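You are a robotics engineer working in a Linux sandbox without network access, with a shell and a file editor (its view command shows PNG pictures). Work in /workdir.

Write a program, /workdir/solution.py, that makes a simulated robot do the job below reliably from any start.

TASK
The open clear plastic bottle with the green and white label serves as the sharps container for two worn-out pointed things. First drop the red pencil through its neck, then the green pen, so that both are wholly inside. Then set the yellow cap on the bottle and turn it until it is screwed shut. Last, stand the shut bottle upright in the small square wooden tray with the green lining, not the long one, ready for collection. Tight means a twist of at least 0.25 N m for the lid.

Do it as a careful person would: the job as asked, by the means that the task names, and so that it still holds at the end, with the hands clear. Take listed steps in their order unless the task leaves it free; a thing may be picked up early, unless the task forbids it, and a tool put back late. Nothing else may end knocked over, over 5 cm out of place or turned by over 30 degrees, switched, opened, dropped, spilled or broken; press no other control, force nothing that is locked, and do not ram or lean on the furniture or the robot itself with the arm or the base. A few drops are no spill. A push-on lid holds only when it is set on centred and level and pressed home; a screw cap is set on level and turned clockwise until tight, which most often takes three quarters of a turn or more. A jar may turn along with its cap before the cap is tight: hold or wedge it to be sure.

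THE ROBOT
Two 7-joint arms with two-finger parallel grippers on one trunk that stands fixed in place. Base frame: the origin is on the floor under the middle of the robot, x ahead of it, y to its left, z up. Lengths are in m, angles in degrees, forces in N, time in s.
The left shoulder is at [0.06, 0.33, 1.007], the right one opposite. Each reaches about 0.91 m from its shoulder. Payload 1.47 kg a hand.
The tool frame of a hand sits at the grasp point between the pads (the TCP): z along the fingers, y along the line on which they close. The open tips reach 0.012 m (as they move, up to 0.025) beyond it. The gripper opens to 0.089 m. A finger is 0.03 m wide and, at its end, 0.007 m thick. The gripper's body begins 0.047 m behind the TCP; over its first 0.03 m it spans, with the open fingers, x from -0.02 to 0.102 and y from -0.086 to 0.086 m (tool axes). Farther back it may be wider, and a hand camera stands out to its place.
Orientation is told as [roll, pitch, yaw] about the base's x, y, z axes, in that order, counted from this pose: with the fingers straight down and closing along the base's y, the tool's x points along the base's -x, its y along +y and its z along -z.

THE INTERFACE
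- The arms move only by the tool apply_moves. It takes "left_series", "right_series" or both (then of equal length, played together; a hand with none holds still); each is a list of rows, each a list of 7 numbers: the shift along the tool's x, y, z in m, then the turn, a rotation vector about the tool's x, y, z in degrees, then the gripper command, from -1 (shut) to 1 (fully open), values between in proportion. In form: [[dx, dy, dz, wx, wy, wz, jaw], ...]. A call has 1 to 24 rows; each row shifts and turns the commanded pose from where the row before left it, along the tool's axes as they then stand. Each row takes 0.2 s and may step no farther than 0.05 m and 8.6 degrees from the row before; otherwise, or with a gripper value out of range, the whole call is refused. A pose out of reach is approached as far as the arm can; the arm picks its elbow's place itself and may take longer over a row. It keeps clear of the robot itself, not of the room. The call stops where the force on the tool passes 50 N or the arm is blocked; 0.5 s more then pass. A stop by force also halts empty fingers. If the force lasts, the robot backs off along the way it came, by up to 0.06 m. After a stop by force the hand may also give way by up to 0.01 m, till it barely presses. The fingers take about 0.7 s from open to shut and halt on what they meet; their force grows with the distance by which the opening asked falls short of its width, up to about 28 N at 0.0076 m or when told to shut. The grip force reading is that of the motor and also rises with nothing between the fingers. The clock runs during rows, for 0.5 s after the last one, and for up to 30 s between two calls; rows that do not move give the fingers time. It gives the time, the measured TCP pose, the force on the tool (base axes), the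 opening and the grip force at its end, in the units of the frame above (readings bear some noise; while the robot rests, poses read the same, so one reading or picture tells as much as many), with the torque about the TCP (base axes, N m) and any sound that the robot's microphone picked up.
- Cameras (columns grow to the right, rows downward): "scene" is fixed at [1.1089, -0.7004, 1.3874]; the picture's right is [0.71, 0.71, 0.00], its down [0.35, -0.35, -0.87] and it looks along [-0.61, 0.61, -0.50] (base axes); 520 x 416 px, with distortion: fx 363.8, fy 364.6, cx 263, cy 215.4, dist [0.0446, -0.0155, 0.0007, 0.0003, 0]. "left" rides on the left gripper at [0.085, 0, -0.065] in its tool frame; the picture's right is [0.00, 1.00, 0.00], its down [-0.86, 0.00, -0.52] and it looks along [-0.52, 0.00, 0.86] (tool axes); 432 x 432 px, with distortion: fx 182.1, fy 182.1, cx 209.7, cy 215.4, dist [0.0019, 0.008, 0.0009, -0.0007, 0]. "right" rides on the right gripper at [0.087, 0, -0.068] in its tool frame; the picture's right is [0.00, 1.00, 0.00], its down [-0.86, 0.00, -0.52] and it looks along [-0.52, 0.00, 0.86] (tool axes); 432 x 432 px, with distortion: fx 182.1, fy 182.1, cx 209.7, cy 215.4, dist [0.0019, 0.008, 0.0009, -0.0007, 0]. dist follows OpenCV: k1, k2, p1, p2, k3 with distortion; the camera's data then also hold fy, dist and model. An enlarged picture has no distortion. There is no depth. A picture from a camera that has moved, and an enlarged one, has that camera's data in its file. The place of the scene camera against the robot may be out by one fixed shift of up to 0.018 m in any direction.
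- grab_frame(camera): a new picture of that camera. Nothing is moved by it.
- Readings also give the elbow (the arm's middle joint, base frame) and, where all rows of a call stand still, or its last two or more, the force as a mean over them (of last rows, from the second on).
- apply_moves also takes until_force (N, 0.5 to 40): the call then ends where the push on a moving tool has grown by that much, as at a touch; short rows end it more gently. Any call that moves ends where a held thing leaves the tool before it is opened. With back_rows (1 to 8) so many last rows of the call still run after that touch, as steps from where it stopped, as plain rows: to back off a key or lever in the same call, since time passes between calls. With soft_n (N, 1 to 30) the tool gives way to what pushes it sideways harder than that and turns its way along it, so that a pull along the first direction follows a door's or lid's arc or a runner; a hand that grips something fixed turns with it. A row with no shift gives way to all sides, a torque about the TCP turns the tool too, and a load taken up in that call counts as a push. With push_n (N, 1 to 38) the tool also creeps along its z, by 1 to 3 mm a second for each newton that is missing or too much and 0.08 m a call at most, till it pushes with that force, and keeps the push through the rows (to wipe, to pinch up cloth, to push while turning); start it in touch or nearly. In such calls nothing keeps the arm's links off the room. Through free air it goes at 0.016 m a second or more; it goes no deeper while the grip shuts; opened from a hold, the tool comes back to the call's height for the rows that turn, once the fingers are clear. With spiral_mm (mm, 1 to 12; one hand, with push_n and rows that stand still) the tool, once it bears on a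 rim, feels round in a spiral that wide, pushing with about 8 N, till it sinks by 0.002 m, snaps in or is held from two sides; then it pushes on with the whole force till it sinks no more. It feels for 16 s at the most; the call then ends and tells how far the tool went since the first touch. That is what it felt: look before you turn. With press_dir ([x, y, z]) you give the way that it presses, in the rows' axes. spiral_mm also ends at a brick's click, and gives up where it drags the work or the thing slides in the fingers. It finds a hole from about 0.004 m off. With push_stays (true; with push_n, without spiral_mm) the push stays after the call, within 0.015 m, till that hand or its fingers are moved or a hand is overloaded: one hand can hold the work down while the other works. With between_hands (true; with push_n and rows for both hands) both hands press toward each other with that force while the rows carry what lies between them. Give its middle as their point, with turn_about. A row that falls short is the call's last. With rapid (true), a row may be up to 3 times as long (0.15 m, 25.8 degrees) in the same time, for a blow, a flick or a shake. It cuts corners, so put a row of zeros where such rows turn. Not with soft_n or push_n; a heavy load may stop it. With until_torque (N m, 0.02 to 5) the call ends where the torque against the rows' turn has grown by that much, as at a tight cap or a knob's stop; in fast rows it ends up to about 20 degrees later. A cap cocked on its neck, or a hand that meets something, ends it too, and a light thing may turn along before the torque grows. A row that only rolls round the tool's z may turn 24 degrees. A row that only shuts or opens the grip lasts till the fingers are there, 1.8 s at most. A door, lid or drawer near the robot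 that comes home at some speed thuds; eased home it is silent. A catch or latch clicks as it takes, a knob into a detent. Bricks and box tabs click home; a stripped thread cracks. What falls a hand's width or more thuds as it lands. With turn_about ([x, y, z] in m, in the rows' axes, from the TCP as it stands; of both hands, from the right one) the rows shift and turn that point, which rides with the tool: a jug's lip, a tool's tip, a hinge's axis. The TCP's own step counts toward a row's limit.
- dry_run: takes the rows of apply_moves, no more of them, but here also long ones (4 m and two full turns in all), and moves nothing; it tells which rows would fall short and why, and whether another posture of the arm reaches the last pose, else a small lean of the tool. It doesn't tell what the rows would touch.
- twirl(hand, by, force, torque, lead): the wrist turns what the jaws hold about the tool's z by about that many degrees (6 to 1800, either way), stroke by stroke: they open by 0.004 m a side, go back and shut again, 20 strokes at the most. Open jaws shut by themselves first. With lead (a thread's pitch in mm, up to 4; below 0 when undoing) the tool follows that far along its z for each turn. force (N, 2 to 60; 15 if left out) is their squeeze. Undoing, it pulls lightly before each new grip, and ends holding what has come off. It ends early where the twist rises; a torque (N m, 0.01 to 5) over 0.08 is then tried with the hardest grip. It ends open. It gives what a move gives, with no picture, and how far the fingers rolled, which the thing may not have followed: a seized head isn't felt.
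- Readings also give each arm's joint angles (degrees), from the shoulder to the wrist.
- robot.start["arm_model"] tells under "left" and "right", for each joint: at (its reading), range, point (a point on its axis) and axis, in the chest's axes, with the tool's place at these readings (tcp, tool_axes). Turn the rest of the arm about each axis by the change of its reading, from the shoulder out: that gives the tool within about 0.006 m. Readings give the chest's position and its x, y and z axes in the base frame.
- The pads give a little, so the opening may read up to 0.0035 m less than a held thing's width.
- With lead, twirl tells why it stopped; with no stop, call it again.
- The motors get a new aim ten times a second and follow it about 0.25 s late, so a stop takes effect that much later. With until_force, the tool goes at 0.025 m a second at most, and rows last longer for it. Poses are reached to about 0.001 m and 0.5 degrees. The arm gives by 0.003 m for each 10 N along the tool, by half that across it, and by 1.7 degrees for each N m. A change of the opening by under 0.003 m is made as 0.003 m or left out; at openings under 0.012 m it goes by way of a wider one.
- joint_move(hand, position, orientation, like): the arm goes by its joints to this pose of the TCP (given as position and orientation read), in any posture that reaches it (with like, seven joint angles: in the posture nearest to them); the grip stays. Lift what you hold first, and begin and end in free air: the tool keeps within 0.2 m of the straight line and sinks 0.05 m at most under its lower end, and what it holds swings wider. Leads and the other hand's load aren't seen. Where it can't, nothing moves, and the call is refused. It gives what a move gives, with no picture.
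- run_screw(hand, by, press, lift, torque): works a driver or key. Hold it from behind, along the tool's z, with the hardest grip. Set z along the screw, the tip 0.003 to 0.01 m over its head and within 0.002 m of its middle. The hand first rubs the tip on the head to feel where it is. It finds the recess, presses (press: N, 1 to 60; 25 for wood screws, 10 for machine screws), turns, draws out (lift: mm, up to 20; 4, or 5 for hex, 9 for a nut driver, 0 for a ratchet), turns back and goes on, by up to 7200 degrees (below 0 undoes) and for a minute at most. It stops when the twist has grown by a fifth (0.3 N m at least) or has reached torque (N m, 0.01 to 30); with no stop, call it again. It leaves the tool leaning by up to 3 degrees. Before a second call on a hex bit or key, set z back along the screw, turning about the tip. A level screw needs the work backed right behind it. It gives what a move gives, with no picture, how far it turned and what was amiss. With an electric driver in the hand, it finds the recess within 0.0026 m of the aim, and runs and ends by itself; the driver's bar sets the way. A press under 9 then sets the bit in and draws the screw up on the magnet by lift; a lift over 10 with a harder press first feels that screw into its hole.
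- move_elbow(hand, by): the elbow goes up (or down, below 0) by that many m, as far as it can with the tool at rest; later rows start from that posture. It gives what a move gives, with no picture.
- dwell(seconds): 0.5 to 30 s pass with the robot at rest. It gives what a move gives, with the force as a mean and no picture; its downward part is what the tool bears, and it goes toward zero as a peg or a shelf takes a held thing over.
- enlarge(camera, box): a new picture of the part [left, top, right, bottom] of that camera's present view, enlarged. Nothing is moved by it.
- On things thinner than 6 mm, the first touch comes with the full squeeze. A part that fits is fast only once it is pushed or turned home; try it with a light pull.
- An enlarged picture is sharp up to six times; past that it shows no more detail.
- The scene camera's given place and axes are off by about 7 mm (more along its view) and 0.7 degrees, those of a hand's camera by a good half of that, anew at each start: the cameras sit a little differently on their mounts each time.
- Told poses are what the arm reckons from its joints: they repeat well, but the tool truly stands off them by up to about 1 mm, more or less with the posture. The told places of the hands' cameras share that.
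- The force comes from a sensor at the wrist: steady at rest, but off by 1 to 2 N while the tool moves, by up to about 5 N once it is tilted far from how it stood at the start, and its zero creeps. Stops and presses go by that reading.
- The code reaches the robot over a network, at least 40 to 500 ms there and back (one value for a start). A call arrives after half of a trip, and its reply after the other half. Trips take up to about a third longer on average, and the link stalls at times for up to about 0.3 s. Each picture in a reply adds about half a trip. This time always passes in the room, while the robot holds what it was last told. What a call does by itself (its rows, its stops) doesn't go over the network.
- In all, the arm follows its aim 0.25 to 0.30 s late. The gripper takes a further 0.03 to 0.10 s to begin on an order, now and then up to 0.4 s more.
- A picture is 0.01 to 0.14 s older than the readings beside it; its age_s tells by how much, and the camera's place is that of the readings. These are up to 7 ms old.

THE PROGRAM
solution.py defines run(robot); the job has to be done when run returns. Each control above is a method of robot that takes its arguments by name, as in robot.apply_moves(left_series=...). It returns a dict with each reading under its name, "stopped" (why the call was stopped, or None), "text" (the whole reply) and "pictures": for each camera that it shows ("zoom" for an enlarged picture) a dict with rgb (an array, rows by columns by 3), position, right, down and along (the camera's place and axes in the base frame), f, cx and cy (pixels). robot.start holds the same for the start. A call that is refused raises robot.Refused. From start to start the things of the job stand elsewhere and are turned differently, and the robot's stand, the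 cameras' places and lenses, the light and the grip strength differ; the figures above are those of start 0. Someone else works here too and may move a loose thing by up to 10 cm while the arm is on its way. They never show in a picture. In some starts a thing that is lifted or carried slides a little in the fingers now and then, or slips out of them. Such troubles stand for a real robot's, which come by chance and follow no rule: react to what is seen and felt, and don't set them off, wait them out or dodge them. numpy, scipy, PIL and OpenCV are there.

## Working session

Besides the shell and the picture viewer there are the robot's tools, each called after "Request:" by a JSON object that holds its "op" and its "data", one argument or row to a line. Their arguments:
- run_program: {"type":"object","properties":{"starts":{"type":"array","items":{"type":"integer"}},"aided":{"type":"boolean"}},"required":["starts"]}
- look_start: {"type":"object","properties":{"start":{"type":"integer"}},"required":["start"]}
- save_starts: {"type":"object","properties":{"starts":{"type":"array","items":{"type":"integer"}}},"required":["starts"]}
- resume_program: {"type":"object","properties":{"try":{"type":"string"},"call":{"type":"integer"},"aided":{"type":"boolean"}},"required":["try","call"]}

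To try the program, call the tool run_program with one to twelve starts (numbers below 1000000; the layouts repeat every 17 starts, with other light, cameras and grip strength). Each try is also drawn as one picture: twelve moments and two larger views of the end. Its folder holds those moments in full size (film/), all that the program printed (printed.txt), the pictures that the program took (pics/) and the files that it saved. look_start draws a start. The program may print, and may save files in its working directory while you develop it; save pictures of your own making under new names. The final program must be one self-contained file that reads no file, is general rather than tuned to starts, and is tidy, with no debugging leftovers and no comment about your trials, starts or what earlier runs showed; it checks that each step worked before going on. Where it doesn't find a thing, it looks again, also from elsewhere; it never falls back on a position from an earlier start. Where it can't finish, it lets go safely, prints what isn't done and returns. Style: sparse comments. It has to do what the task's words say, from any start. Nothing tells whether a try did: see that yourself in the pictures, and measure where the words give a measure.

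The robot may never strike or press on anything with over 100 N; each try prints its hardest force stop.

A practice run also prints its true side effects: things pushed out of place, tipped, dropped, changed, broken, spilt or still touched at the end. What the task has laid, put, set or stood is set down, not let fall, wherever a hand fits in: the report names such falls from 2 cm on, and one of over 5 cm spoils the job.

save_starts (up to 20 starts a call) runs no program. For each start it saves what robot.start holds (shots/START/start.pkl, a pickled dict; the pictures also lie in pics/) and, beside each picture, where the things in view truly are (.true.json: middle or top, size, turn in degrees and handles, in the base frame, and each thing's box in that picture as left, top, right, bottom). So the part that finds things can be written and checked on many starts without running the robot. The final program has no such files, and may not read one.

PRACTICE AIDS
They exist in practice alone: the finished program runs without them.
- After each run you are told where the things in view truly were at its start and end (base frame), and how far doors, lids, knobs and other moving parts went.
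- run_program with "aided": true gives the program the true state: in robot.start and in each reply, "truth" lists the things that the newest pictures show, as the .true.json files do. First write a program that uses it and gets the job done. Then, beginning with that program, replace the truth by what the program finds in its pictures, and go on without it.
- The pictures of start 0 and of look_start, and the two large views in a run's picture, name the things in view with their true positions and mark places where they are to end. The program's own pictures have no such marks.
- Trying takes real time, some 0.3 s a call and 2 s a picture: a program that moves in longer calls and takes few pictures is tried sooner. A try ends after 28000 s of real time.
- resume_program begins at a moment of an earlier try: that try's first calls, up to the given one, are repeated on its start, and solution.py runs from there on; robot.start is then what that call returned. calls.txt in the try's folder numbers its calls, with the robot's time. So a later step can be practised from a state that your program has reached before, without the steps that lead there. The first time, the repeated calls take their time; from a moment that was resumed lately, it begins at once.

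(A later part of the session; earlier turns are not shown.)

View /workdir/runs/032_start94/film.png

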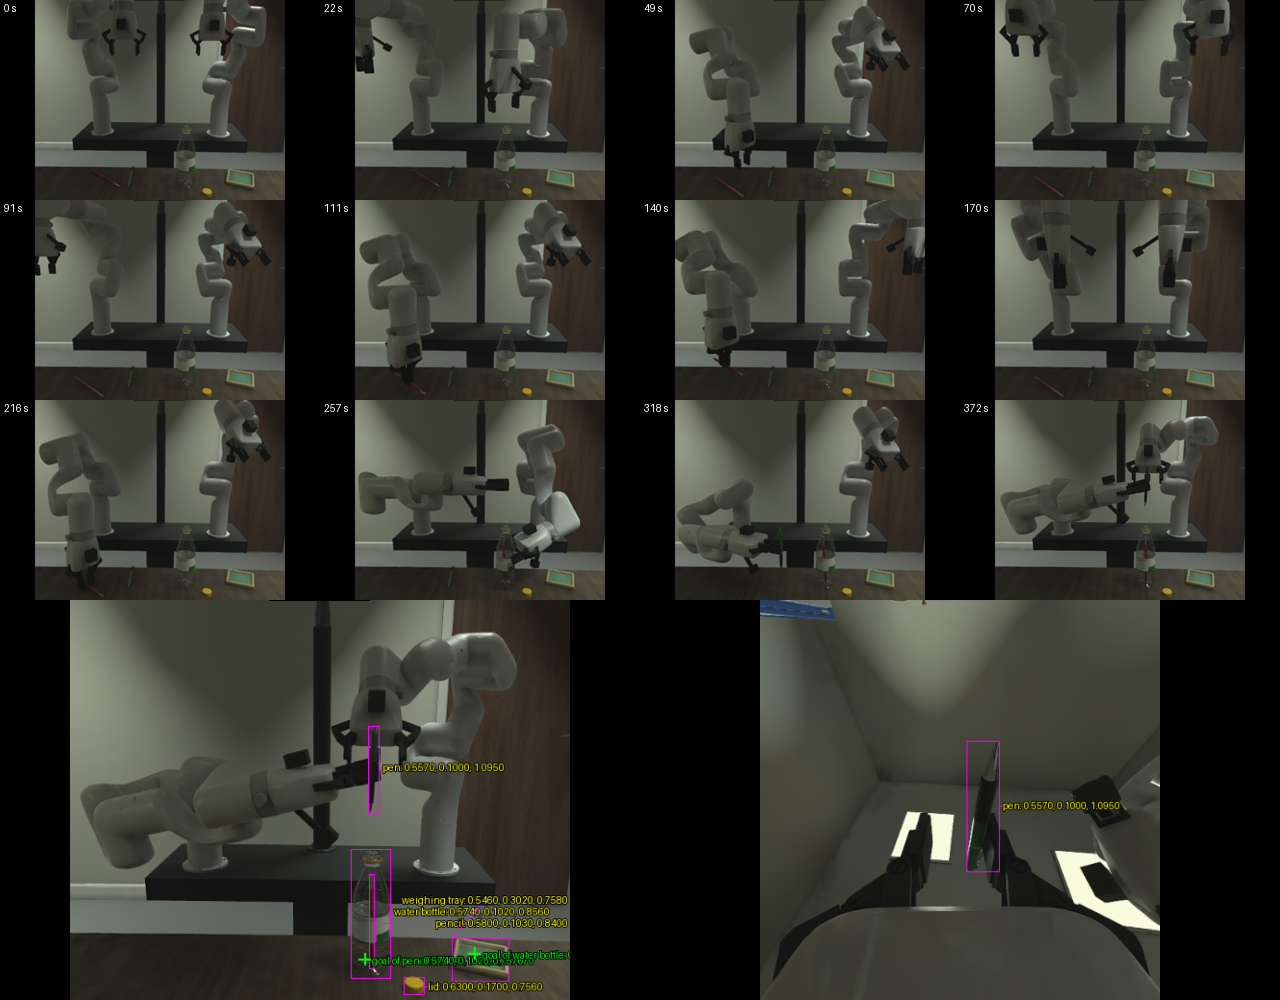

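```bash
cd /workdir && cat dev/build.sh && wc -l dev/src/*.py && cat dev/src/p4.py
```

```text
#!/bin/bash
cd /workdir/dev/src
if [ "$1" = final ]; then cat p1.py p2.py p3.py p4.py | grep -v '#dbg$' > /workdir/solution.py; else cat p1.py p2.py p3.py p4.py "$@" > /workdir/solution.py; fi
cd /workdir && python3 -B -c "import solution" && wc -l solution.py
   83 dev/src/p1.py
  308 dev/src/p2.py
  204 dev/src/p3.py
  652 dev/src/p4.py
    7 dev/src/x_cap.py
   18 dev/src/x_lean.py
   39 dev/src/x_rare.py
   24 dev/src/x_slide.py
 1335 total

def hand_outline(point, yaw, gap):
    """Circles (centre, radius) that cover a hand pointing down, as seen from above."""
    ahead, aside = heading(yaw), (gap / 2 + 0.022) * heading(yaw + 90)
    return [(point, 0.05), (point - 0.075 * ahead, 0.035), (point + 0.03 * ahead, 0.03),
            (point + aside, 0.025), (point - aside, 0.025)]


def holder_outline(point, approach):
    """The same for a hand that comes at the point from the side."""
    return [(point - back * heading(approach), radius)
            for back, radius in ((0, 0.05), (0.04, 0.085), (0.12, 0.06), (0.2, 0.06), (0.28, 0.06))]


def room(these, those):
    return np.min([apart(a, b) - r - s for a, r in these for b, s in those], 0)


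def raised(q, height):
    return q + [0, 0, height, 0, 0, 0]


def at_height(q, z):
    return np.r_[q[:2], z, q[3:]]


def drawn_back(q, distance):
    return q - np.r_[distance * tool_axes(q)[:, 2], 0, 0, 0]


class Job:
    def __init__(self, robot):
        self.rig = Rig(robot)
        self.bottle = None
        self.tray = None
        self.views = []
        self.front = None
        self.taken_from = {}
        self.aimed_by = {}
        self.variant = 0

    # Getting about

    def way_out(self, hand):
        """Poses that take a hand clear of what it was working on."""
        q, stops = self.rig.pose(hand), []
        level = np.hypot(*q[4:]) > 60
        if level and q[2] < MOUTH and apart(q, self.bottle) < 0.11:
            q = np.r_[q[:3] - (0.12 - apart(q, self.bottle)) * heading(bearing(q[4:])), q[3:]]
            stops.append(q)
        clear = LEVEL_TRAVEL if level else TRAVEL
        return stops + [at_height(q, clear)] if q[2] < clear - 0.005 else stops

    def park(self, hand):
        rig = self.rig
        point = np.array([0.42, 0.43 * SIDE[hand], TRAVEL + 0.1])
        turned = rig.pose(hand)[3] - rig.outward(hand, rig.position(hand))
        rig.move(hand, *self.way_out(hand), pose(point, rig.outward(hand, point) + np.clip(turned, 30, 330)))

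    def arrive(self, routes, **options):
        stopped = self.rig.play(routes, **options)
        if stopped:
            raise Trouble(stopped)

    def travel(self, hand, *stops, **options):
        self.arrive({hand: stops}, **options)

    def lower(self, hand, q, force=3, step=0.005):
        """Moves slowly to the pose or to the first touch; gives by how much it stopped short in height."""
        self.rig.move(hand, q, step=step, until_force=force)
        return self.rig.position(hand)[2] - q[2]

    def check_grip(self, hand, name):
        least, most = GRIP_WIDTHS[name]
        if not least < self.rig.gap(hand) < most:
            raise Trouble(f'the {name} is not in the fingers')

    def take(self, hand, name, q):
        """Comes down along the fingers to the pose and shuts them."""
        rig = self.rig
        self.travel(hand, drawn_back(q, 0.02))
        if self.lower(hand, q, 4) > 0.003:
            raise Trouble(f'the fingers met something on their way to the {name}')
        rig.move(hand, q, q)
        rig.grip(hand, 0.0)
        self.taken_from[hand] = rig.pose(hand)
        note('took', name, rig.gap(hand), rig.pose(hand) - q, rig.state[hand + '_wrist_force'])  #dbg
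        self.check_grip(hand, name)

    def put_back(self, hand, q):
        """Sets down what the hand holds at the pose where it took it."""
        rig, lifted = self.rig, raised(q, 0.035)
        if apart(rig.position(hand), q) > 0.01:
            if apart(rig.position(OTHER[hand]), self.bottle) > 0.03:
                self.park(OTHER[hand])
            if q[2] > RING:
                rig.move(hand, at_height(rig.pose(hand), lifted[2]), lifted, step=0.025)
            else:
                rig.move(hand, *self.way_out(hand), at_height(q, LEVEL_TRAVEL), lifted)
        self.lower(hand, raised(q, -0.002))

    def let_go(self):
        """Puts back what the hands hold, opens them and parks them."""
        rig = self.rig
        while self.taken_from:
            hand, q = self.taken_from.popitem()
            if rig.gap(hand) > 0.003:
                self.put_back(hand, q)
        for hand in sorted(HANDS, key=lambda h: -rig.position(h)[2]):
            rig.grip(hand, min(rig.gap(hand) + 0.03, FULL_GAP))
            self.park(hand)

    # Finding things

    def survey(self, finder=bool):
        """Looks the table over with both hands, from more and more places, until finder(views) finds its thing."""
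        rig, views, bottle = self.rig, [], None
        for x, y, z, yaw in LOOKOUTS:
            self.arrive({h: self.way_out(h) + 2 * [rig.upright(h, np.array([x, y * SIDE[h], z]), yaw * SIDE[h])]
                         for h in HANDS})
            views = self.views = views + [rig.panorama(h) for h in HANDS]
            if len(views) < 4 + 2 * self.variant:
                continue
            self.front = self.front or front_edge(views)
            bottle = find_ring(views, WORK_AREA, spared=0)
            note('survey', bottle, best_place.score)  #dbg
            if bottle is not None:
                self.bottle = bottle
                found = finder(views)
                if found is not None:
                    return found
        if bottle is None:
            raise Trouble('the bottle was not found')
        return None

    def find(self, name, finder):
        """Where the last survey shows a thing; if it does not, a new one is made."""
        found = finder(self.views) if self.views else None
        if found is None:
            found = self.survey(finder)
        if found is None:
            raise Trouble(f'the {name} was not found')
        return found

    def find_near(self, hand, name, finder, guess, size):
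        """A close look for a thing; gives the view and the thing's place."""
        for reach in (0.012, 0.028):
            view = self.rig.look(hand, guess, size + reach)
            found = finder([view], around(guess, reach))
            note('near', hand, name, reach, found, getattr(best_place, 'score', 0), getattr(view, 'share', 0), getattr(view, 'swell', 0))  #dbg
            if found is not None:
                return view, found
        raise Trouble(f'the {name} was no longer where it had been seen')

    def sight_ring(self, hand, viewpoint):
        """Looks at the neck from viewpoint(bottle); gives the view and the ring's middle."""
        for _ in range(3):
            q = viewpoint(self.bottle)
            self.travel(hand, q, q)
            view, found = self.find_near(hand, 'bottle', find_ring, self.bottle, RING_RADIUS + 0.004)
            moved, self.bottle = apart(found, self.bottle), found
            if moved < 0.011:
                return view, found
        raise Trouble('the bottle would not be found twice in one place')

    def check_bottle(self, hand, viewpoint, tolerance):
        before = self.bottle
        if apart(self.sight_ring(hand, viewpoint)[1], before) > tolerance:
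            raise Trouble('the bottle has been moved')

    def over_neck(self, hand, turned):
        def viewpoint(bottle):
            q = self.rig.within_reach(hand, pose(at(bottle, TRAVEL), self.rig.outward(hand, bottle) + turned))
            return np.r_[bottle - (TRAVEL - RING) * tool_axes(q)[:, 2], q[3:]]
        return viewpoint

    def approach(self, hand, point):
        """The heading along which this hand comes at the point from the side."""
        far = np.clip((apart(point, self.rig.shoulder[hand]) - 0.8) / 0.08, 0, 1)
        return self.rig.outward(hand, point) - SIDE[hand] * (45 - 25 * far)

    def beside_neck(self, hand):
        """The viewpoint from which this hand watches the other one work at the neck."""
        def viewpoint(bottle):
            way = self.approach(OTHER[hand], bottle) - 90 * SIDE[hand]
            out = self.rig.outward(hand, bottle - 0.12 * heading(way))
            way = out + SIDE[hand] * max(SIDE[hand] * wrap(way - out), 18)
            return self.rig.viewpoint(hand, bottle - 0.24 * heading(way) + (0.14 + 0.015 * self.variant) * UP,
                                      way, 46, way)
        return viewpoint

    def measure_neck(self, hand):
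        """Finds the bottle's axis from three sides, which also corrects the hand's camera."""
        first, second = np.add((240, 60)[::SIDE[hand]], 30 * self.variant)
        sights = [self.sight_ring(hand, self.over_neck(hand, first))]
        self.rig.roll(hand, self.rig.pose(hand)[3] + second - first)
        sights += [self.sight_ring(hand, self.over_neck(hand, second)), self.sight_ring(hand, self.beside_neck(hand))]
        found = self.rig.calibrate(hand, sights)
        if found is None:
            raise Trouble('the sights of the bottle disagree')
        self.bottle = found

    # Holding and carrying the bottle

    def neck_grasp(self, hand, place, goal):
        """The pose that holds the neck at this place, leaning outward far enough to reach bottle and goal."""
        rig = self.rig
        toward = rig.outward(hand, max(goal, self.bottle, key=lambda p: apart(p, rig.shoulder[hand])))
        lean = 12
        while lean < 50 and max(rig.stretch(hand, pose(at(p, MOUTH + 0.035), 0, lean, toward))
                                for p in (goal, self.bottle)) > 0.62:
            lean += 2
        q = pose(at(place, RING), toward + 180, lean, toward)
        return drawn_back(q, 0.016)

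    def bottle_hand(self, goal):
        """Chooses the hand that carries the bottle to the goal, and gets it ready."""
        rig = self.rig
        hand = min(HANDS, key=lambda h: max(apart(p, rig.shoulder[h]) for p in (goal, self.bottle)))
        self.park(OTHER[hand])
        rig.set_gap(hand, 0.06)
        if not rig.sightings[hand]:
            self.measure_neck(hand)
            self.park(hand)
        return hand

    def move_bottle(self, hand, goal):
        """Takes the bottle by its neck, carries it low to the goal and stands it there."""
        rig = self.rig
        q = self.neck_grasp(hand, self.bottle, goal)
        offset = q - np.r_[self.bottle, 0, 0, 0]
        self.check_bottle(hand, lambda bottle: drawn_back(offset + np.r_[bottle, 0, 0, 0], 0.06), 0.025)
        self.take(hand, 'neck', offset + np.r_[self.bottle, 0, 0, 0])
        held = self.taken_from[hand]
        q = offset + np.r_[at(goal, RING + goal[2] - TABLE), 0, 0, 0]
        over = at_height(q, held[2] + 0.032)
        self.travel(hand, at_height(held, over[2]), over, over, step=0.025)
        self.check_grip(hand, 'neck')
        short = self.lower(hand, raised(q, -0.005), step=0.004) - 0.005
        note('set down', short, rig.gap(hand), rig.pose(hand) - q, rig.state[hand + '_wrist_force'])  #dbg
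        self.check_grip(hand, 'neck')
        # A bottle that has slid in the fingers touches down early, but so does one that meets the tray's rim.
        if not -0.003 < short < 0.027 or abs(goal[2] + short - TRAY_RIM) < 0.003:
            raise Trouble('the bottle did not come down at the height of its place')
        del self.taken_from[hand]
        rig.grip(hand, 0.06)
        self.bottle = at(goal, RING)
        self.check_bottle(hand, lambda bottle: drawn_back(offset + np.r_[bottle, 0, 0, 0], 0.07), 0.012)

    def hold_bottle(self, hand, watcher=None):
        """Grips the bottle's body from the side; a watching hand makes sure that it stays where it is meanwhile."""
        rig = self.rig

        def beside(back, z=TABLE + 0.115):
            toward = self.approach(hand, self.bottle)
            return pose(at(self.bottle - back * heading(toward), z), rig.unwound(hand, self.bottle, toward), 70, toward)

        rig.set_gap(hand, FULL_GAP)
        self.travel(hand, *self.way_out(hand), beside(0.13, LEVEL_TRAVEL))
        for back, tolerance in ((0.13, 0.02), (0.07, 0.008), (0.008, 0.008)):
            if watcher:
                self.check_bottle(watcher, self.beside_neck(watcher), tolerance)
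            self.travel(hand, beside(back), step=0.04 if back > 0.05 else 0.015)
        rig.move(hand, beside(0.008), beside(0.008))
        rig.grip(hand, 0.054)
        note('hold', rig.gap(hand), rig.state[hand + '_wrist_force'])  #dbg
        self.check_grip(hand, 'bottle')

    def suits_capping(self, places, cap):
        """Whether one hand could hold the bottle at these places while the other fetches the cap and turns it."""
        hand = self.rig.nearer(cap)
        held = holder_outline(places, self.approach(OTHER[hand], places))
        free = np.max([room(hand_outline(cap, yaw, 0.05), held) for yaw, _ in self.cap_yaws(hand, cap)], 0)
        return ((free > 0.005) & (np.abs(apart(places, self.rig.shoulder[hand]) - 0.5) < 0.135)
                & (apart(places, self.rig.shoulder[OTHER[hand]]) < 0.82))

    def make_room(self, suits):
        """Stands the bottle on a bare place that suits the next step, unless its own does."""
        if suits(self.bottle):
            return
        self.survey()
        grid, bare = bare_reach(self.views, WORK_AREA)
        grid, bare = grid[::2, ::2].reshape(-1, 3), bare[::2, ::2].ravel()
        places = grid[(bare > BOTTLE_RADIUS + 0.01) & (grid[:, 0] > self.front + 0.06)]
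        margin = 0.012 * heading(np.arange(0, 360, 60))[:, None]
        places = places[suits(places + margin).all(0)]
        if not len(places):
            raise Trouble('there is no bare place for the bottle')
        cost = apart(places, self.bottle) + np.maximum(self.front + MID_TABLE - places[:, 0], 0) / 2
        cap = find_cap(self.views, WORK_AREA)
        if cap is not None:
            cost += 0.3 * ~self.suits_capping(places + margin, cap).all(0)
        goal = places[cost.argmin()]
        note('relocate', self.bottle, goal, len(places))  #dbg
        hand = self.bottle_hand(goal)
        self.move_bottle(hand, goal)
        self.park(hand)

    # The pencil and the pen

    def stick_finder(self, stick):
        return lambda views: find_lying(views, WORK_AREA, stick, self.bottle)

    def stick_grasp(self, hand, tip, way, near=None):
        """The pose that pinches a lying stick, with its point toward the hand's camera."""
        point = at(tip - STICK_GRIP * way, TABLE + PINCH_HEIGHT)
        out, yaw = self.rig.outward(hand, point), bearing(way) + 180
        turned = (yaw - out) % 360 if near is None else near + wrap(yaw - near) - out
        q = self.rig.within_reach(hand, pose(point, out + np.clip(turned, 11, 349)))
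        # A hand that has to lean keeps its fingertips on the stick and their corners off the table.
        axes = tool_axes(q)
        q[:3] = at(point, TABLE + np.abs(axes[2, :2]) @ FINGERTIP) - PINCH_HEIGHT * axes[:, 2]
< truncated lines 327-380 >
...ce or found[1] @ way < 0.97:
                raise Trouble(f'the {stick.name} was no longer where it had been seen')
            tip, way = found
            q = self.stick_grasp(hand, tip, way, near=q[3])
        self.take(hand, stick.name, q)
        return hand

    def level_stick(self, hand, stick):
        """Turns the held stick point down, low over the middle of the table, where a fall does least harm."""
        rig = self.rig
        held = rig.pose(hand)
        q = self.turning_pose(hand, held)
        if q is None:
            q = at_height(held, TRAVEL)
        self.travel(hand, at_height(held, q[2]), q, step=0.03)
        toward = self.approach(hand, q)
        level = pose(q[:3] + 0.1 * UP, rig.unwound(hand, q, toward), 90, toward)
        rig.roll(hand, level[3])
        self.check_grip(hand, stick.name)
        self.travel(hand, level)

    def sight_stick(self, hand, stick, tip, way):
        """The other hand's sight of the neck and of the held stick: its tip and direction in the tool's frame."""
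        rig = self.rig
        self.check_grip(hand, stick.name)
        origin, axes = rig.position(hand), rig.axes(hand)
        centre = origin + axes @ (tip - sum(stick.band) / 2 * way)
        view = rig.look(OTHER[hand], 0.6 * centre + 0.4 * self.bottle, 0.125)
        plane = np.array([axes @ way, axes @ np.cross(way, [0, 1, 0])])
        for found in bands(view, stick, centre, plane, [(-0.15, 0.15), (-0.05, 0.05)], range(-30, 31, 2)):
            middle, way = axes.T @ (found[1] - origin), axes.T @ found[2]
            pinched = middle - middle[0] / way[0] * way
            note('held', round(float(found[0]), 2), view.share, middle + sum(stick.band) / 2 * way, way, pinched)  #dbg
            if 0 < pinched[2] < 0.03:
                # Where the finger hides part of the band, the stick may seem higher than it can be.
                length = max(middle[0] / way[0] + sum(stick.band) / 2, STICK_GRIP)
                return find_ring([view], around(self.bottle, 0.01)), pinched + length * way, way
        raise Trouble(f'the {stick.name} was not seen in the fingers')

    def feed(self, hand, stick):
        """Brings the held stick's point well into the neck, watched by the other hand."""
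        rig, watcher = self.rig, OTHER[hand]
        tip, way = np.array([STICK_GRIP, 0, PINCH_HEIGHT - stick.radius]), np.array([1.0, 0, 0])

        def over_mouth(height, aside=0.0):
            toward = self.approach(hand, self.bottle)
            q = pose(self.bottle, rig.unwound(hand, self.bottle, toward), 90 - bearing(way[::2]), toward)
            q[:3] = at(self.bottle, MOUTH + height) + aside - tool_axes(q) @ tip
            return q

        aside = -0.11 * heading(self.approach(hand, self.bottle))
        aside[0] = max(aside[0], self.front + MID_TABLE - 0.02 - self.bottle[0])
        waiting = at_height(over_mouth(0, aside), TABLE + 0.156)
        self.arrive({hand: [at_height(waiting, rig.position(hand)[2]), waiting, waiting],
                     watcher: 2 * [self.beside_neck(watcher)(self.bottle)]})
        ring, tip, way = self.sight_stick(hand, stick, tip, way)
        note('ring', ring, self.bottle)  #dbg
        if ring is None or apart(ring, self.bottle) > 0.005:
            self.check_bottle(watcher, self.beside_neck(watcher), 0.02)
        self.aimed_by[stick] = hand
        route = [over_mouth(0.028, 0.42 * aside), over_mouth(0.026)]
        for _ in range(3):
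            self.travel(hand, *route, *2 * [over_mouth(0.008)], step=0.048)
            short = self.lower(hand, over_mouth(-0.05), 2.5)
            ring, tip, way = self.sight_stick(hand, stick, tip, way)
            point, along = rig.position(hand) + rig.axes(hand) @ tip, rig.axes(hand) @ way
            through = point + along * (MOUTH - point[2]) / along[2]
            note('inserted', short, ring, self.bottle, point, through)  #dbg
            if short < 0.03 and apart(through, self.bottle if ring is None else ring) < 0.011:
                return
            route = []
            self.travel(hand, raised(rig.pose(hand), 0.07 - short))
            self.check_bottle(watcher, self.beside_neck(watcher), 0.02)
        raise Trouble(f'the {stick.name} did not enter the neck')

    def insert(self, stick):
        rig = self.rig
        hand = self.pick_stick(stick)
        watcher = OTHER[hand]
        self.aimed_by.pop(stick, None)
        self.level_stick(hand, stick)
        self.feed(hand, stick)
        del self.taken_from[hand]
        # The blow of the falling stick can topple the light bottle.
        try:
            self.hold_bottle(watcher)
        except Trouble as trouble:
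            print(f'The bottle is not held for the {stick.name}: {trouble}.')
        rig.grip(hand, 0.04)
        rig.move(hand, *self.way_out(hand), raised(rig.pose(hand), 0.1))
        rig.grip(watcher, FULL_GAP)
        self.travel(watcher, *self.way_out(watcher))

    def sticks_out(self, hand, stick):
        view = self.rig.look(hand, at(self.bottle, MOUTH), 0.1)
        across = np.linspace(-0.012, 0.012, 25)[:, None] * heading(bearing(self.bottle - view.eye) + 90)
        above = at(self.bottle, MOUTH + 0.004) + np.linspace(0, 0.012, 6)[:, None, None] * UP
        shown = view.sample(view.colour[stick.colour], above + across).mean(0)
        note('after', shown.max(), np.median(shown))  #dbg
        return shown.max() - max(np.median(shown), 0) > 0.15

    def drop_in(self, stick):
        if stick in self.aimed_by and self.survey(self.stick_finder(stick)) is None:
            print(f'The {stick.name} left the fingers at the mouth and is not on the table; it is taken to be inside.')
            self.park(self.aimed_by[stick])
        else:
            self.insert(stick)
        watcher = OTHER[self.aimed_by[stick]]
        self.check_bottle(watcher, self.beside_neck(watcher), 0.015)
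        if self.sticks_out(watcher, stick):
            raise Trouble(f'the {stick.name} sticks out of the neck')

    # The cap

    def cap_yaws(self, hand, cap):
        """The yaws at which both fingers find bare table beside the cap, each with its margin."""
        grid, bare = bare_reach(self.views, around(cap, 0.09))
        yaws = self.rig.outward(hand, cap) + np.arange(60, 331, 10)
        spots = cap + 0.037 * heading(yaws[:, None] + [-90, 90])
        cells = ((spots - grid[0, 0]) / 0.0025).T[:2]
        margins = np.minimum(ndimage.map_coordinates(bare, cells, order=1).min(0), 0.018)
        return [(yaw, margin) for yaw, margin in zip(yaws, margins) if margin > margins.max() - 0.005]

    def cap_yaw(self, hand, cap):
        """The yaw that keeps the hand clear of the bottle and leaves the wrist a long stroke."""
        held = holder_outline(self.bottle, self.approach(OTHER[hand], self.bottle))
        out = self.rig.outward(hand, self.bottle)
        liked = out + 300 - 80 * self.variant
        note('cap yaws', [(round(y), round(m * 1e3), round(1e3 * room(hand_outline(cap, y, 0.05), held))) for y, m in self.cap_yaws(hand, cap)])  #dbg
        return max((min(room(hand_outline(cap, yaw, 0.05), held), 0.03) + margin - abs(yaw - liked) / 30000, yaw)
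                   for yaw, margin in self.cap_yaws(hand, cap) if 20 < yaw - out < 340)[1]

    def pick_cap(self, hand, cap, yaw):
        """Grips the cap; gives the middle of its lower edge, from the TCP."""
        rig = self.rig
        self.travel(hand, *self.way_out(hand), pose(at(cap, TRAVEL), yaw))
        for height in (0.16, 0.07):
            held = holder_outline(self.bottle, self.approach(OTHER[hand], self.bottle))
            if room(hand_outline(cap, yaw, 0.05), held) < -0.003:
                raise Trouble('the cap lies too near the bottle')
            q = pose(at(cap, TABLE + height), yaw)
            self.travel(hand, q, q)
            before, cap = cap, self.find_near(hand, 'cap', find_cap, cap, CAP_RADIUS + 0.008)[1]
            if apart(cap, before) > 0.02:
                raise Trouble('the cap has been moved')
        self.take(hand, 'cap', pose(at(cap, TABLE + 0.0275), yaw))
        guess = at(rig.position(hand), TABLE)
        view = rig.look(hand, guess + 0.006 * UP, 0.028)
        found = fit_round(view, guess, CAP_RADIUS, TABLE, spread=70)
        note('held cap', found is not None and rig.axes(hand).T @ (found - rig.position(hand)), view.share, view.swell, rig.axes(hand).T @ (cap - rig.position(hand)))  #dbg
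        if found is None:
            raise Trouble('the cap sits badly in the fingers')
        return found - rig.position(hand)

    def cap_depth(self, hand):
        """How far the held cap's lower edge is below the mouth."""
        return MOUTH - self.rig.position(hand)[2] + self.taken_from[hand][2] - TABLE

    def seat_cap(self, hand, offset):
        rig = self.rig
        q = pose(at(self.bottle, MOUTH + 0.008) - offset, rig.pose(hand)[3])
        above = raised(q, 0.015)
        self.travel(hand, at_height(rig.pose(hand), above[2]), above, step=0.048)
        for spiral in (3, 4.5):
            self.travel(hand, q, q)
            self.lower(hand, raised(q, -0.019), step=0.002)
            note('seated', self.cap_depth(hand), rig.position(hand) - q[:3], rig.state[hand + '_wrist_force'])  #dbg
            self.check_grip(hand, 'cap')
            if self.cap_depth(hand) < 0.0052:
                self.turn_cap(hand, 0, 3, push_n=8, spiral_mm=spiral)
                note('spiral', self.cap_depth(hand), rig.position(hand) - q[:3], rig.state['stopped'])  #dbg
            if self.cap_depth(hand) > 0.0045:
                return
        raise Trouble('the cap did not go over the neck')

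    def turn_cap(self, hand, degrees, rows, **options):
        reply = self.rig.call('apply_moves', **{hand + '_series': [[0, 0, 0, 0, 0, degrees, -1]] * rows}, **options)
        note('turn', np.round(self.rig.pose(hand), 4), round(self.cap_depth(hand), 4), self.rig.state[hand + '_wrist_force'], self.rig.state[hand + '_ft_torque'], self.rig.gap(hand), (reply['stopped'] or '')[:60])  #dbg
        self.check_grip(hand, 'cap')
        return reply['stopped']

    def stroke(self, hand):
        """How far the wrist can still turn the cap; where it has run out, it takes the cap anew."""
        rig = self.rig
        if rig.wound(hand) < -160:
            rig.grip(hand, 0.045)
            rig.roll(hand, rig.pose(hand)[3] + 230)
            rig.grip(hand, 0.0)
            self.check_grip(hand, 'cap')
        return rig.wound(hand) + 167

    def tighten(self, hand):
        """Runs the cap down till it gets stiff, then goes on in small steps and reads the twist at rest."""
        rig = self.rig
        idle, seated = rig.state[hand + '_ft_torque'][2], rig.pose(hand)
        for _ in range(8):
            if not self.turn_cap(hand, 5, int(min(self.stroke(hand) / 5, 24)), push_n=4, until_torque=0.1):
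                continue
            twists = []
            while len(twists) < 14 and (len(twists) < 3 or twists[-1] > 0.08):
                self.stroke(hand)
                self.turn_cap(hand, 3, 1)
                twists.append(rig.state[hand + '_ft_torque'][2] - idle)
                if twists[-1] > 0.15 and rig.position(hand)[2] > seated[2] - 0.0012:
                    rig.roll(hand, seated[3])
                    raise Trouble('the cap sits askew on the neck')
                # A twist that grows no more means that the bottle turns along.
                if twists[-1] > TIGHT or len(twists) > 6 and min(twists[-3:]) > TIGHT_ENOUGH:
                    print(f'The cap is tight at {twists[-1]:.2f} N m.')
                    return
        if rig.position(hand)[2] < seated[2] - 0.0012:
            del self.taken_from[hand]
        raise Trouble('the cap would not get tight')

    def screw_cap_on(self):
        rig = self.rig
        cap = self.find('cap', lambda views: find_cap(views, WORK_AREA))
        self.make_room(lambda places: self.suits_capping(places, cap))
        hand = rig.nearer(cap)
        self.park(hand)
        self.hold_bottle(OTHER[hand], watcher=hand)
        yaw = self.cap_yaw(hand, cap)
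        rig.set_gap(hand, 0.05)
        # Neck and cap are measured at the same yaw, so that what is amiss with the camera cancels out.
        self.travel(hand, pose(at(self.bottle, TRAVEL + 0.03), yaw))
        self.sight_ring(hand, lambda bottle: pose(at(bottle, MOUTH + 0.04), yaw))
        self.seat_cap(hand, self.pick_cap(hand, cap, yaw))
        self.tighten(hand)
        del self.taken_from[hand]
        rig.grip(hand, 0.055)
        rig.move(hand, *self.way_out(hand))
        rig.grip(OTHER[hand], FULL_GAP)
        self.park(OTHER[hand])

    # The tray

    def tray_elsewhere(self, views):
        tray = find_tray(views, around(self.tray, 0.15))
        return tray is not None and apart(tray, self.tray) > 0.025

    def stand_in_tray(self):
        rig = self.rig
        if self.tray is not None:
            self.survey()
            if apart(self.bottle, self.tray) < 0.015 and not self.tray_elsewhere(self.views):
                return
        tray = self.find('tray', lambda views: find_tray(views, WORK_AREA))
        hand = self.bottle_hand(tray)
        q = at_height(drawn_back(self.neck_grasp(hand, tray, tray), 0.05), TRAVEL)
        self.travel(hand, *self.way_out(hand), q, q)
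        self.tray = self.find_near(hand, 'tray', find_tray, tray, 0.06)[1]
        self.move_bottle(hand, self.tray)
        if self.tray_elsewhere([rig.look(hand, self.tray, 0.2)]):
            raise Trouble('the tray has been moved')
        self.park(hand)

    def persist(self, name, step):
        """Tries a step till it is done, with more patience for things that slip than for other troubles."""
        slips = others = 0
        while slips < MOST_SLIPS and others < MOST_TROUBLES:
            # After a trouble the looks are taken from somewhat other places.
            self.variant = others % 3
            try:
                step()
                note('DONE', name)  #dbg
                return True
            except Trouble as trouble:
                print(f'Could not {name}: {trouble}.')
                note('TROUBLE', name, trouble)  #dbg
            slipped = any(self.rig.gap(hand) < 0.003 for hand in self.taken_from)
            slips, others = slips + slipped, others + (not slipped)
            with suppress(Trouble):
                self.let_go()
            self.views = []
        return False

    def run(self):
        steps = [('drop the pencil in', lambda: self.drop_in(PENCIL)), ('drop the pen in', lambda: self.drop_in(PEN)),
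                 ('screw the cap on', self.screw_cap_on), ('stand the bottle in the tray', self.stand_in_tray)]
        for done, (name, step) in enumerate(steps):
            if not self.persist(name, step):
                print('Not done:', ', '.join(name for name, _ in steps[done:]) + '.')
                return


def run(robot):
    Job(robot).run()
```

```bash
cd /workdir && cat dev/src/p1.py dev/src/p3.py
```

```text
"""Drop the pencil and the pen into the bottle, screw its cap on and stand it in the square tray."""
from collections import namedtuple
from contextlib import suppress

import cv2
import numpy as np
from scipy import ndimage
from scipy.optimize import least_squares
from scipy.spatial.transform import Rotation

HANDS = ('left', 'right')
SIDE = {'left': 1, 'right': -1}
OTHER = {'left': 'right', 'right': 'left'}
UP = np.array([0.0, 0.0, 1.0])
POINT_DOWN = np.diag([-1.0, 1.0, -1.0])
FULL_GAP = 0.0889

TABLE = 0.75
WORK_AREA = [(0.34, 0.88), (-0.66, 0.6)]
MID_TABLE = 0.16
LOOKOUTS = (0.6, 0.19, 1.18, 5), (0.52, 0.3, 1.2, 0), (0.62, 0.16, 1.12, 80), (0.5, 0.18, 1.15, 180)
TRAVEL, LEVEL_TRAVEL = TABLE + 0.28, TABLE + 0.34

# The ring is the yellow collar on the bottle's neck.
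BOTTLE_RADIUS = 0.032
MOUTH = TABLE + 0.213
RING_RADIUS, RING = 0.0152, TABLE + 0.1975
CAP_RADIUS, CAP_HEIGHT = 0.01555, 0.012
TRAY_HALF, TRAY_FLOOR, TRAY_RIM = 0.037, TABLE + 0.005, TABLE + 0.016
TIGHT, TIGHT_ENOUGH = 0.36, 0.31
MOST_SLIPS, MOST_TROUBLES = 16, 6

# A stick is the pencil or the pen. Distances run from its tip; band is the coloured part of its barrel.
Stick = namedtuple('Stick', 'name colour length radius band')
PENCIL = Stick('pencil', 'red', 0.172, 0.0038, (0.014, 0.149))
PEN = Stick('pen', 'green', 0.142, 0.005, (0.053, 0.135))
STICK_GRIP, PINCH_HEIGHT = 0.085, 0.0262
FINGERTIP = 0.015, 0.0105
GRIP_WIDTHS = {'pencil': (0.003, 0.016), 'pen': (0.003, 0.016), 'cap': (0.027, 0.036), 'neck': (0.022, 0.038),
               'bottle': (0.058, 0.068)}


def note(*a):  #dbg
    with open('log.txt', 'a') as f: print(f'{note.time:.1f}#{note.calls}', *a, file=f)  #dbg
note.time, note.calls = 0, 0  #dbg
np.set_printoptions(precision=4, suppress=True, linewidth=200)  #dbg
class Trouble(Exception):
    """A step could not be done."""


def heading(degrees):
    a = np.radians(degrees)
    return np.stack([np.cos(a), np.sin(a), np.zeros_like(a)], -1)


def bearing(vector):
    return np.degrees(np.arctan2(vector[..., 1], vector[..., 0]))


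def wrap(degrees):
    return (degrees + 180) % 360 - 180


def at(point, z):
    return np.array([point[0], point[1], z])


def apart(a, b):
    return np.linalg.norm(a[..., :2] - b[..., :2], axis=-1)


def pose(point, yaw, lean=0.0, toward=0.0):
    """Position, yaw, and the fingers' lean out of the plumb line as a level vector in degrees."""
    return np.r_[point, yaw, lean * heading(toward)[:2]]


def swing(lean):
    return Rotation.from_rotvec([lean[1], -lean[0], 0], degrees=True).as_matrix()


def tool_axes(q):
    return swing(q[4:]) @ Rotation.from_euler('z', q[3], degrees=True).as_matrix() @ POINT_DOWN


class Rig:
    """The two arms and their cameras."""

    def __init__(self, robot):
        self.robot = robot
        self.state = dict(robot.start)
        self.jaw = {h: 1.0 for h in HANDS}
        self.mount = {h: np.zeros(6) for h in HANDS}
        self.sightings = {h: [] for h in HANDS}
        self.shoulder, self.lens, self.white = {}, {}, {}
        for h in HANDS:
            picture = robot.start['pictures'][h]
            self.shoulder[h] = np.add(self.state['chest position'], self.state['arm_model'][h]['point'][0])
            # The pale gripper body at the picture's foot serves as the white reference.
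            body = np.median(picture['rgb'][400:, 130:300].reshape(-1, 3), 0) + 1.0
            self.white[h] = body / body[1]
            axes = self.axes(h)
            self.lens[h] = dict(picture, position=axes.T @ (picture['position'] - self.position(h)),
                                **{k: axes.T @ picture[k] for k in ('right', 'down', 'along')})

    def call(self, control, **arguments):
        try:
            reply = getattr(self.robot, control)(**arguments)
        except self.robot.Refused as refusal:
            raise Trouble(f'the robot refused ({refusal})') from refusal
        self.state.update(reply)
        note.time, note.calls = reply.get('time', note.time), note.calls + 1  #dbg
        if note.calls > 800: raise RuntimeError('too many calls')  #dbg
        if 'heard' in reply['text']: note([l for l in reply['text'].split('\n') if 'heard' in l])  #dbg
        return reply

    def position(self, hand):
        return np.array(self.state[hand + '_position'], float)

    def axes(self, hand):
        return Rotation.from_euler('xyz', self.state[hand + '_orientation'], degrees=True).as_matrix() @ POINT_DOWN

    def gap(self, hand):
        return self.state[hand + '_finger_gap']

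    def wound(self, hand):
        """The last joint's angle, counted so that it falls as the hand turns clockwise."""
        return SIDE[hand] * self.state[hand + '_joint angles'][6]

    def pose(self, hand):
        axes, position = self.axes(hand), self.position(hand)
        lean = np.degrees(np.arccos(np.clip(-axes[2, 2], -1, 1))) * heading(bearing(axes[:, 2]))[:2]
        rough = self.outward(hand, position) + 180 + self.wound(hand)
        return np.r_[position, rough + wrap(bearing(swing(lean).T @ -axes[:, 0]) - rough), lean]

    def outward(self, hand, point):
        return bearing(point[..., :2] - self.shoulder[hand][:2])

    def nearer(self, point):
        return min(HANDS, key=lambda h: apart(point, self.shoulder[h]))

    def upright(self, hand, point, yaw):
        return pose(point, self.unwound(hand, point, yaw))

    def unwound(self, hand, point, yaw):
        """The yaw as the wrist can take it: its one turn begins and ends facing outward."""
        out = self.outward(hand, point)
        return out + (yaw - out) % 360

    def swung_aside(self, hand, degrees):
        """The hand's pose, turned about its shoulder and away from the other hand."""
        q, shoulder = self.pose(hand), self.shoulder[hand]
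        turn = Rotation.from_euler('z', SIDE[hand] * degrees, degrees=True).as_matrix()
        return np.r_[shoulder + turn @ (q[:3] - shoulder), q[3] + SIDE[hand] * degrees, turn[:2, :2] @ q[4:]]

    def stretch(self, hand, q):
        """How far the wrist is from the shoulder at this pose."""
        fingers = tool_axes(q)[:, 2]
        arm = q[:3] - 0.247 * fingers - self.shoulder[hand]
        along = arm @ fingers
        return np.hypot(along, np.linalg.norm(arm - along * fingers) - 0.076)

    def within_reach(self, hand, q):
        q = q.copy()
        while self.stretch(hand, q) > 0.632 and np.hypot(*q[4:]) < 60:
            q[4:] += 0.5 * heading(self.outward(hand, q))[:2]
        return q

    def track(self, hand, stops, step):
        poses = [self.pose(hand)]
        for last, q in zip(poses + list(stops), stops):
            count = int(max(np.linalg.norm((q - last)[:3]) / step, np.linalg.norm((q - last)[3:]) / 7.5)) + 1
            for i in range(count):
                goal = self.within_reach(hand, last + (q - last) * (i + 1) / count)
                poses += split(poses[-1], goal)
        return poses[1:]

    def play(self, routes, step=0.04, **options):
        """Takes each hand through its poses; gives why it did not get to the end, if it did not."""
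        tracks = {h: self.track(h, stops, step) for h, stops in routes.items()}
        total = max(map(len, tracks.values()))
        for first in range(0, total, 20):
            parts = {h: (t + t[-1:] * total)[first:min(first + 20, total)] for h, t in tracks.items()}
            rows = {}
            for h, part in parts.items():
                poses = [self.pose(h)] + split(self.pose(h), part[0]) + part[1:]
                rows[h + '_series'] = [row(a, b) + [self.jaw[h]] for a, b in zip(poses, poses[1:])]
            longest = max(map(len, rows.values()))
            rows = {key: r + [[0] * 6 + r[0][6:]] * (longest - len(r)) for key, r in rows.items()}
            stopped = self.call('apply_moves', **rows, **options)['stopped']
            for h, part in parts.items(): note(f"move {h} {np.round(part[-1], 3).tolist()} rows {longest} miss {np.round((self.pose(h) - part[-1]) * [1e3, 1e3, 1e3, 1, 1, 1], 1).tolist()} j {np.round(self.state[h + '_joint angles']).astype(int).tolist()} {stopped or ''}")  #dbg
            if stopped:
                return stopped.split(';')[0]
            for h, part in parts.items():
                miss = self.pose(h) - part[-1]
                if np.linalg.norm(miss[:3]) > 0.01 or np.linalg.norm(miss[3:]) > 8:
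                    note('SHORT', self.state['text'][:400])  #dbg
                    return f'the {h} arm could not reach its place'
        return None

    def move(self, hand, *stops, **options):
        return self.play({hand: stops}, **options)

    def roll(self, hand, yaw):
        """Turns the hand about its own axis."""
        by = self.pose(hand)[3] - yaw
        count = int(abs(by) / 20) + 1
        self.call('apply_moves', **{hand + '_series': [[0, 0, 0, 0, 0, by / count, self.jaw[hand]]] * count})
        note('roll', hand, round(by), round(self.pose(hand)[3] - yaw, 1), self.state['stopped'] or '')  #dbg

    def set_gap(self, hand, gap):
        self.jaw[hand] = float(np.clip(2 * gap / FULL_GAP - 1, -1, 1))

    def grip(self, hand, gap):
        self.set_gap(hand, gap)
        return self.call('apply_moves', **{hand + '_series': [[0, 0, 0, 0, 0, 0, self.jaw[hand]]]})

    def picture(self, hand, box):
        return self.call('enlarge', camera=hand, box=[int(v) for v in box])['pictures']['zoom']

    def view(self, hand, picture):
        return View(picture, self.mount[hand], self.white[hand])

    def look(self, hand, point, radius):
        """An enlarged view of the ball of this radius about the point."""
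        lens = self.lens[hand]
        seen = self.axes(hand).T @ (point - self.position(hand)) - lens['position']
        u, v, depth = (seen @ lens[k] for k in ('right', 'down', 'along'))
        depth = max(depth, 0.02)
        size = lens['rgb'].shape[0]
        half = int(np.clip(lens['f'] * radius * np.linalg.norm(seen) / depth ** 2, size / 12, size / 2))
        u, v = np.clip([lens['cx'] + lens['f'] * u / depth, lens['cy'] + lens['f'] * v / depth], half, size - half)
        return self.view(hand, self.picture(hand, [u - half, v - half, u + half, v + half]))

    def panorama(self, hand):
        """Two enlarged pictures side by side, of all that the camera sees past the fingers."""
        size = len(self.lens[hand]['rgb']) // 2
        halves = [self.picture(hand, [u, 30, u + size, 30 + size]) for u in (0, size)]
        return self.view(hand, dict(halves[0], rgb=np.hstack([half['rgb'] for half in halves])))

    def calibrate(self, hand, sights):
        """Corrects the camera's mount from several sights (view, point) of one thing at a known height.

        Gives the thing's place, or None if the sights disagree.
        """
        groups = self.sightings[hand] + [sights]

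        def hits(mount, group):
            for view, point in group:
                eye, axes = view.camera(mount)
                ray = axes @ view.axes.T @ (point - view.eye)
                yield eye + ray * (point[2] - eye[2]) / ray[2], ray / np.linalg.norm(ray)

        def scatter(mount, group):
            points, rays = map(np.array, zip(*hits(mount, group)))
            centre = np.average(points, 0, rays[:, 2] ** 2)
            return centre, np.cross(points - centre, rays).ravel()

        spread = np.array([0.002, 0.002, 0.005, 0.004, 0.004, 0.004])
        fit = least_squares(lambda m: np.concatenate([m / spread] + [scatter(m, g)[1] / 0.0004 for g in groups]),
                            self.mount[hand], x_scale=spread)
        note('calib', hand, np.round(fit.x[:3] * 1e3, 1), np.round(np.degrees(fit.x[3:]), 2), 'cost', round(fit.cost, 1), scatter(fit.x, sights)[0], np.round(scatter(fit.x, sights)[1] * 1e3, 1))  #dbg
        if fit.cost > 12 + 3 * len(groups):
            return None
        self.sightings[hand], self.mount[hand] = groups, fit.x
        return scatter(fit.x, sights)[0]

    def viewpoint(self, hand, eye, yaw, lean=0.0, toward=0.0):
        """The pose that puts the hand's camera at eye."""
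        q = pose(eye, yaw, lean, toward)
        q[:3] -= tool_axes(q) @ self.lens[hand]['position']
        q[3] = self.unwound(hand, q, yaw)
        return q


def row(a, b):
    axes = tool_axes(a)
    turn = Rotation.from_matrix(axes.T @ tool_axes(b)).as_rotvec(degrees=True)
    return [float(v) for v in np.r_[axes.T @ (b - a)[:3], turn]]


def split(a, b):
    """Poses from a to b, each within one row of the last."""
    step = row(a, b)
    if np.linalg.norm(step[:3]) < 0.049 and np.linalg.norm(step[3:]) < 8.5:
        return [b]
    return split(a, (a + b) / 2) + split((a + b) / 2, b)
```

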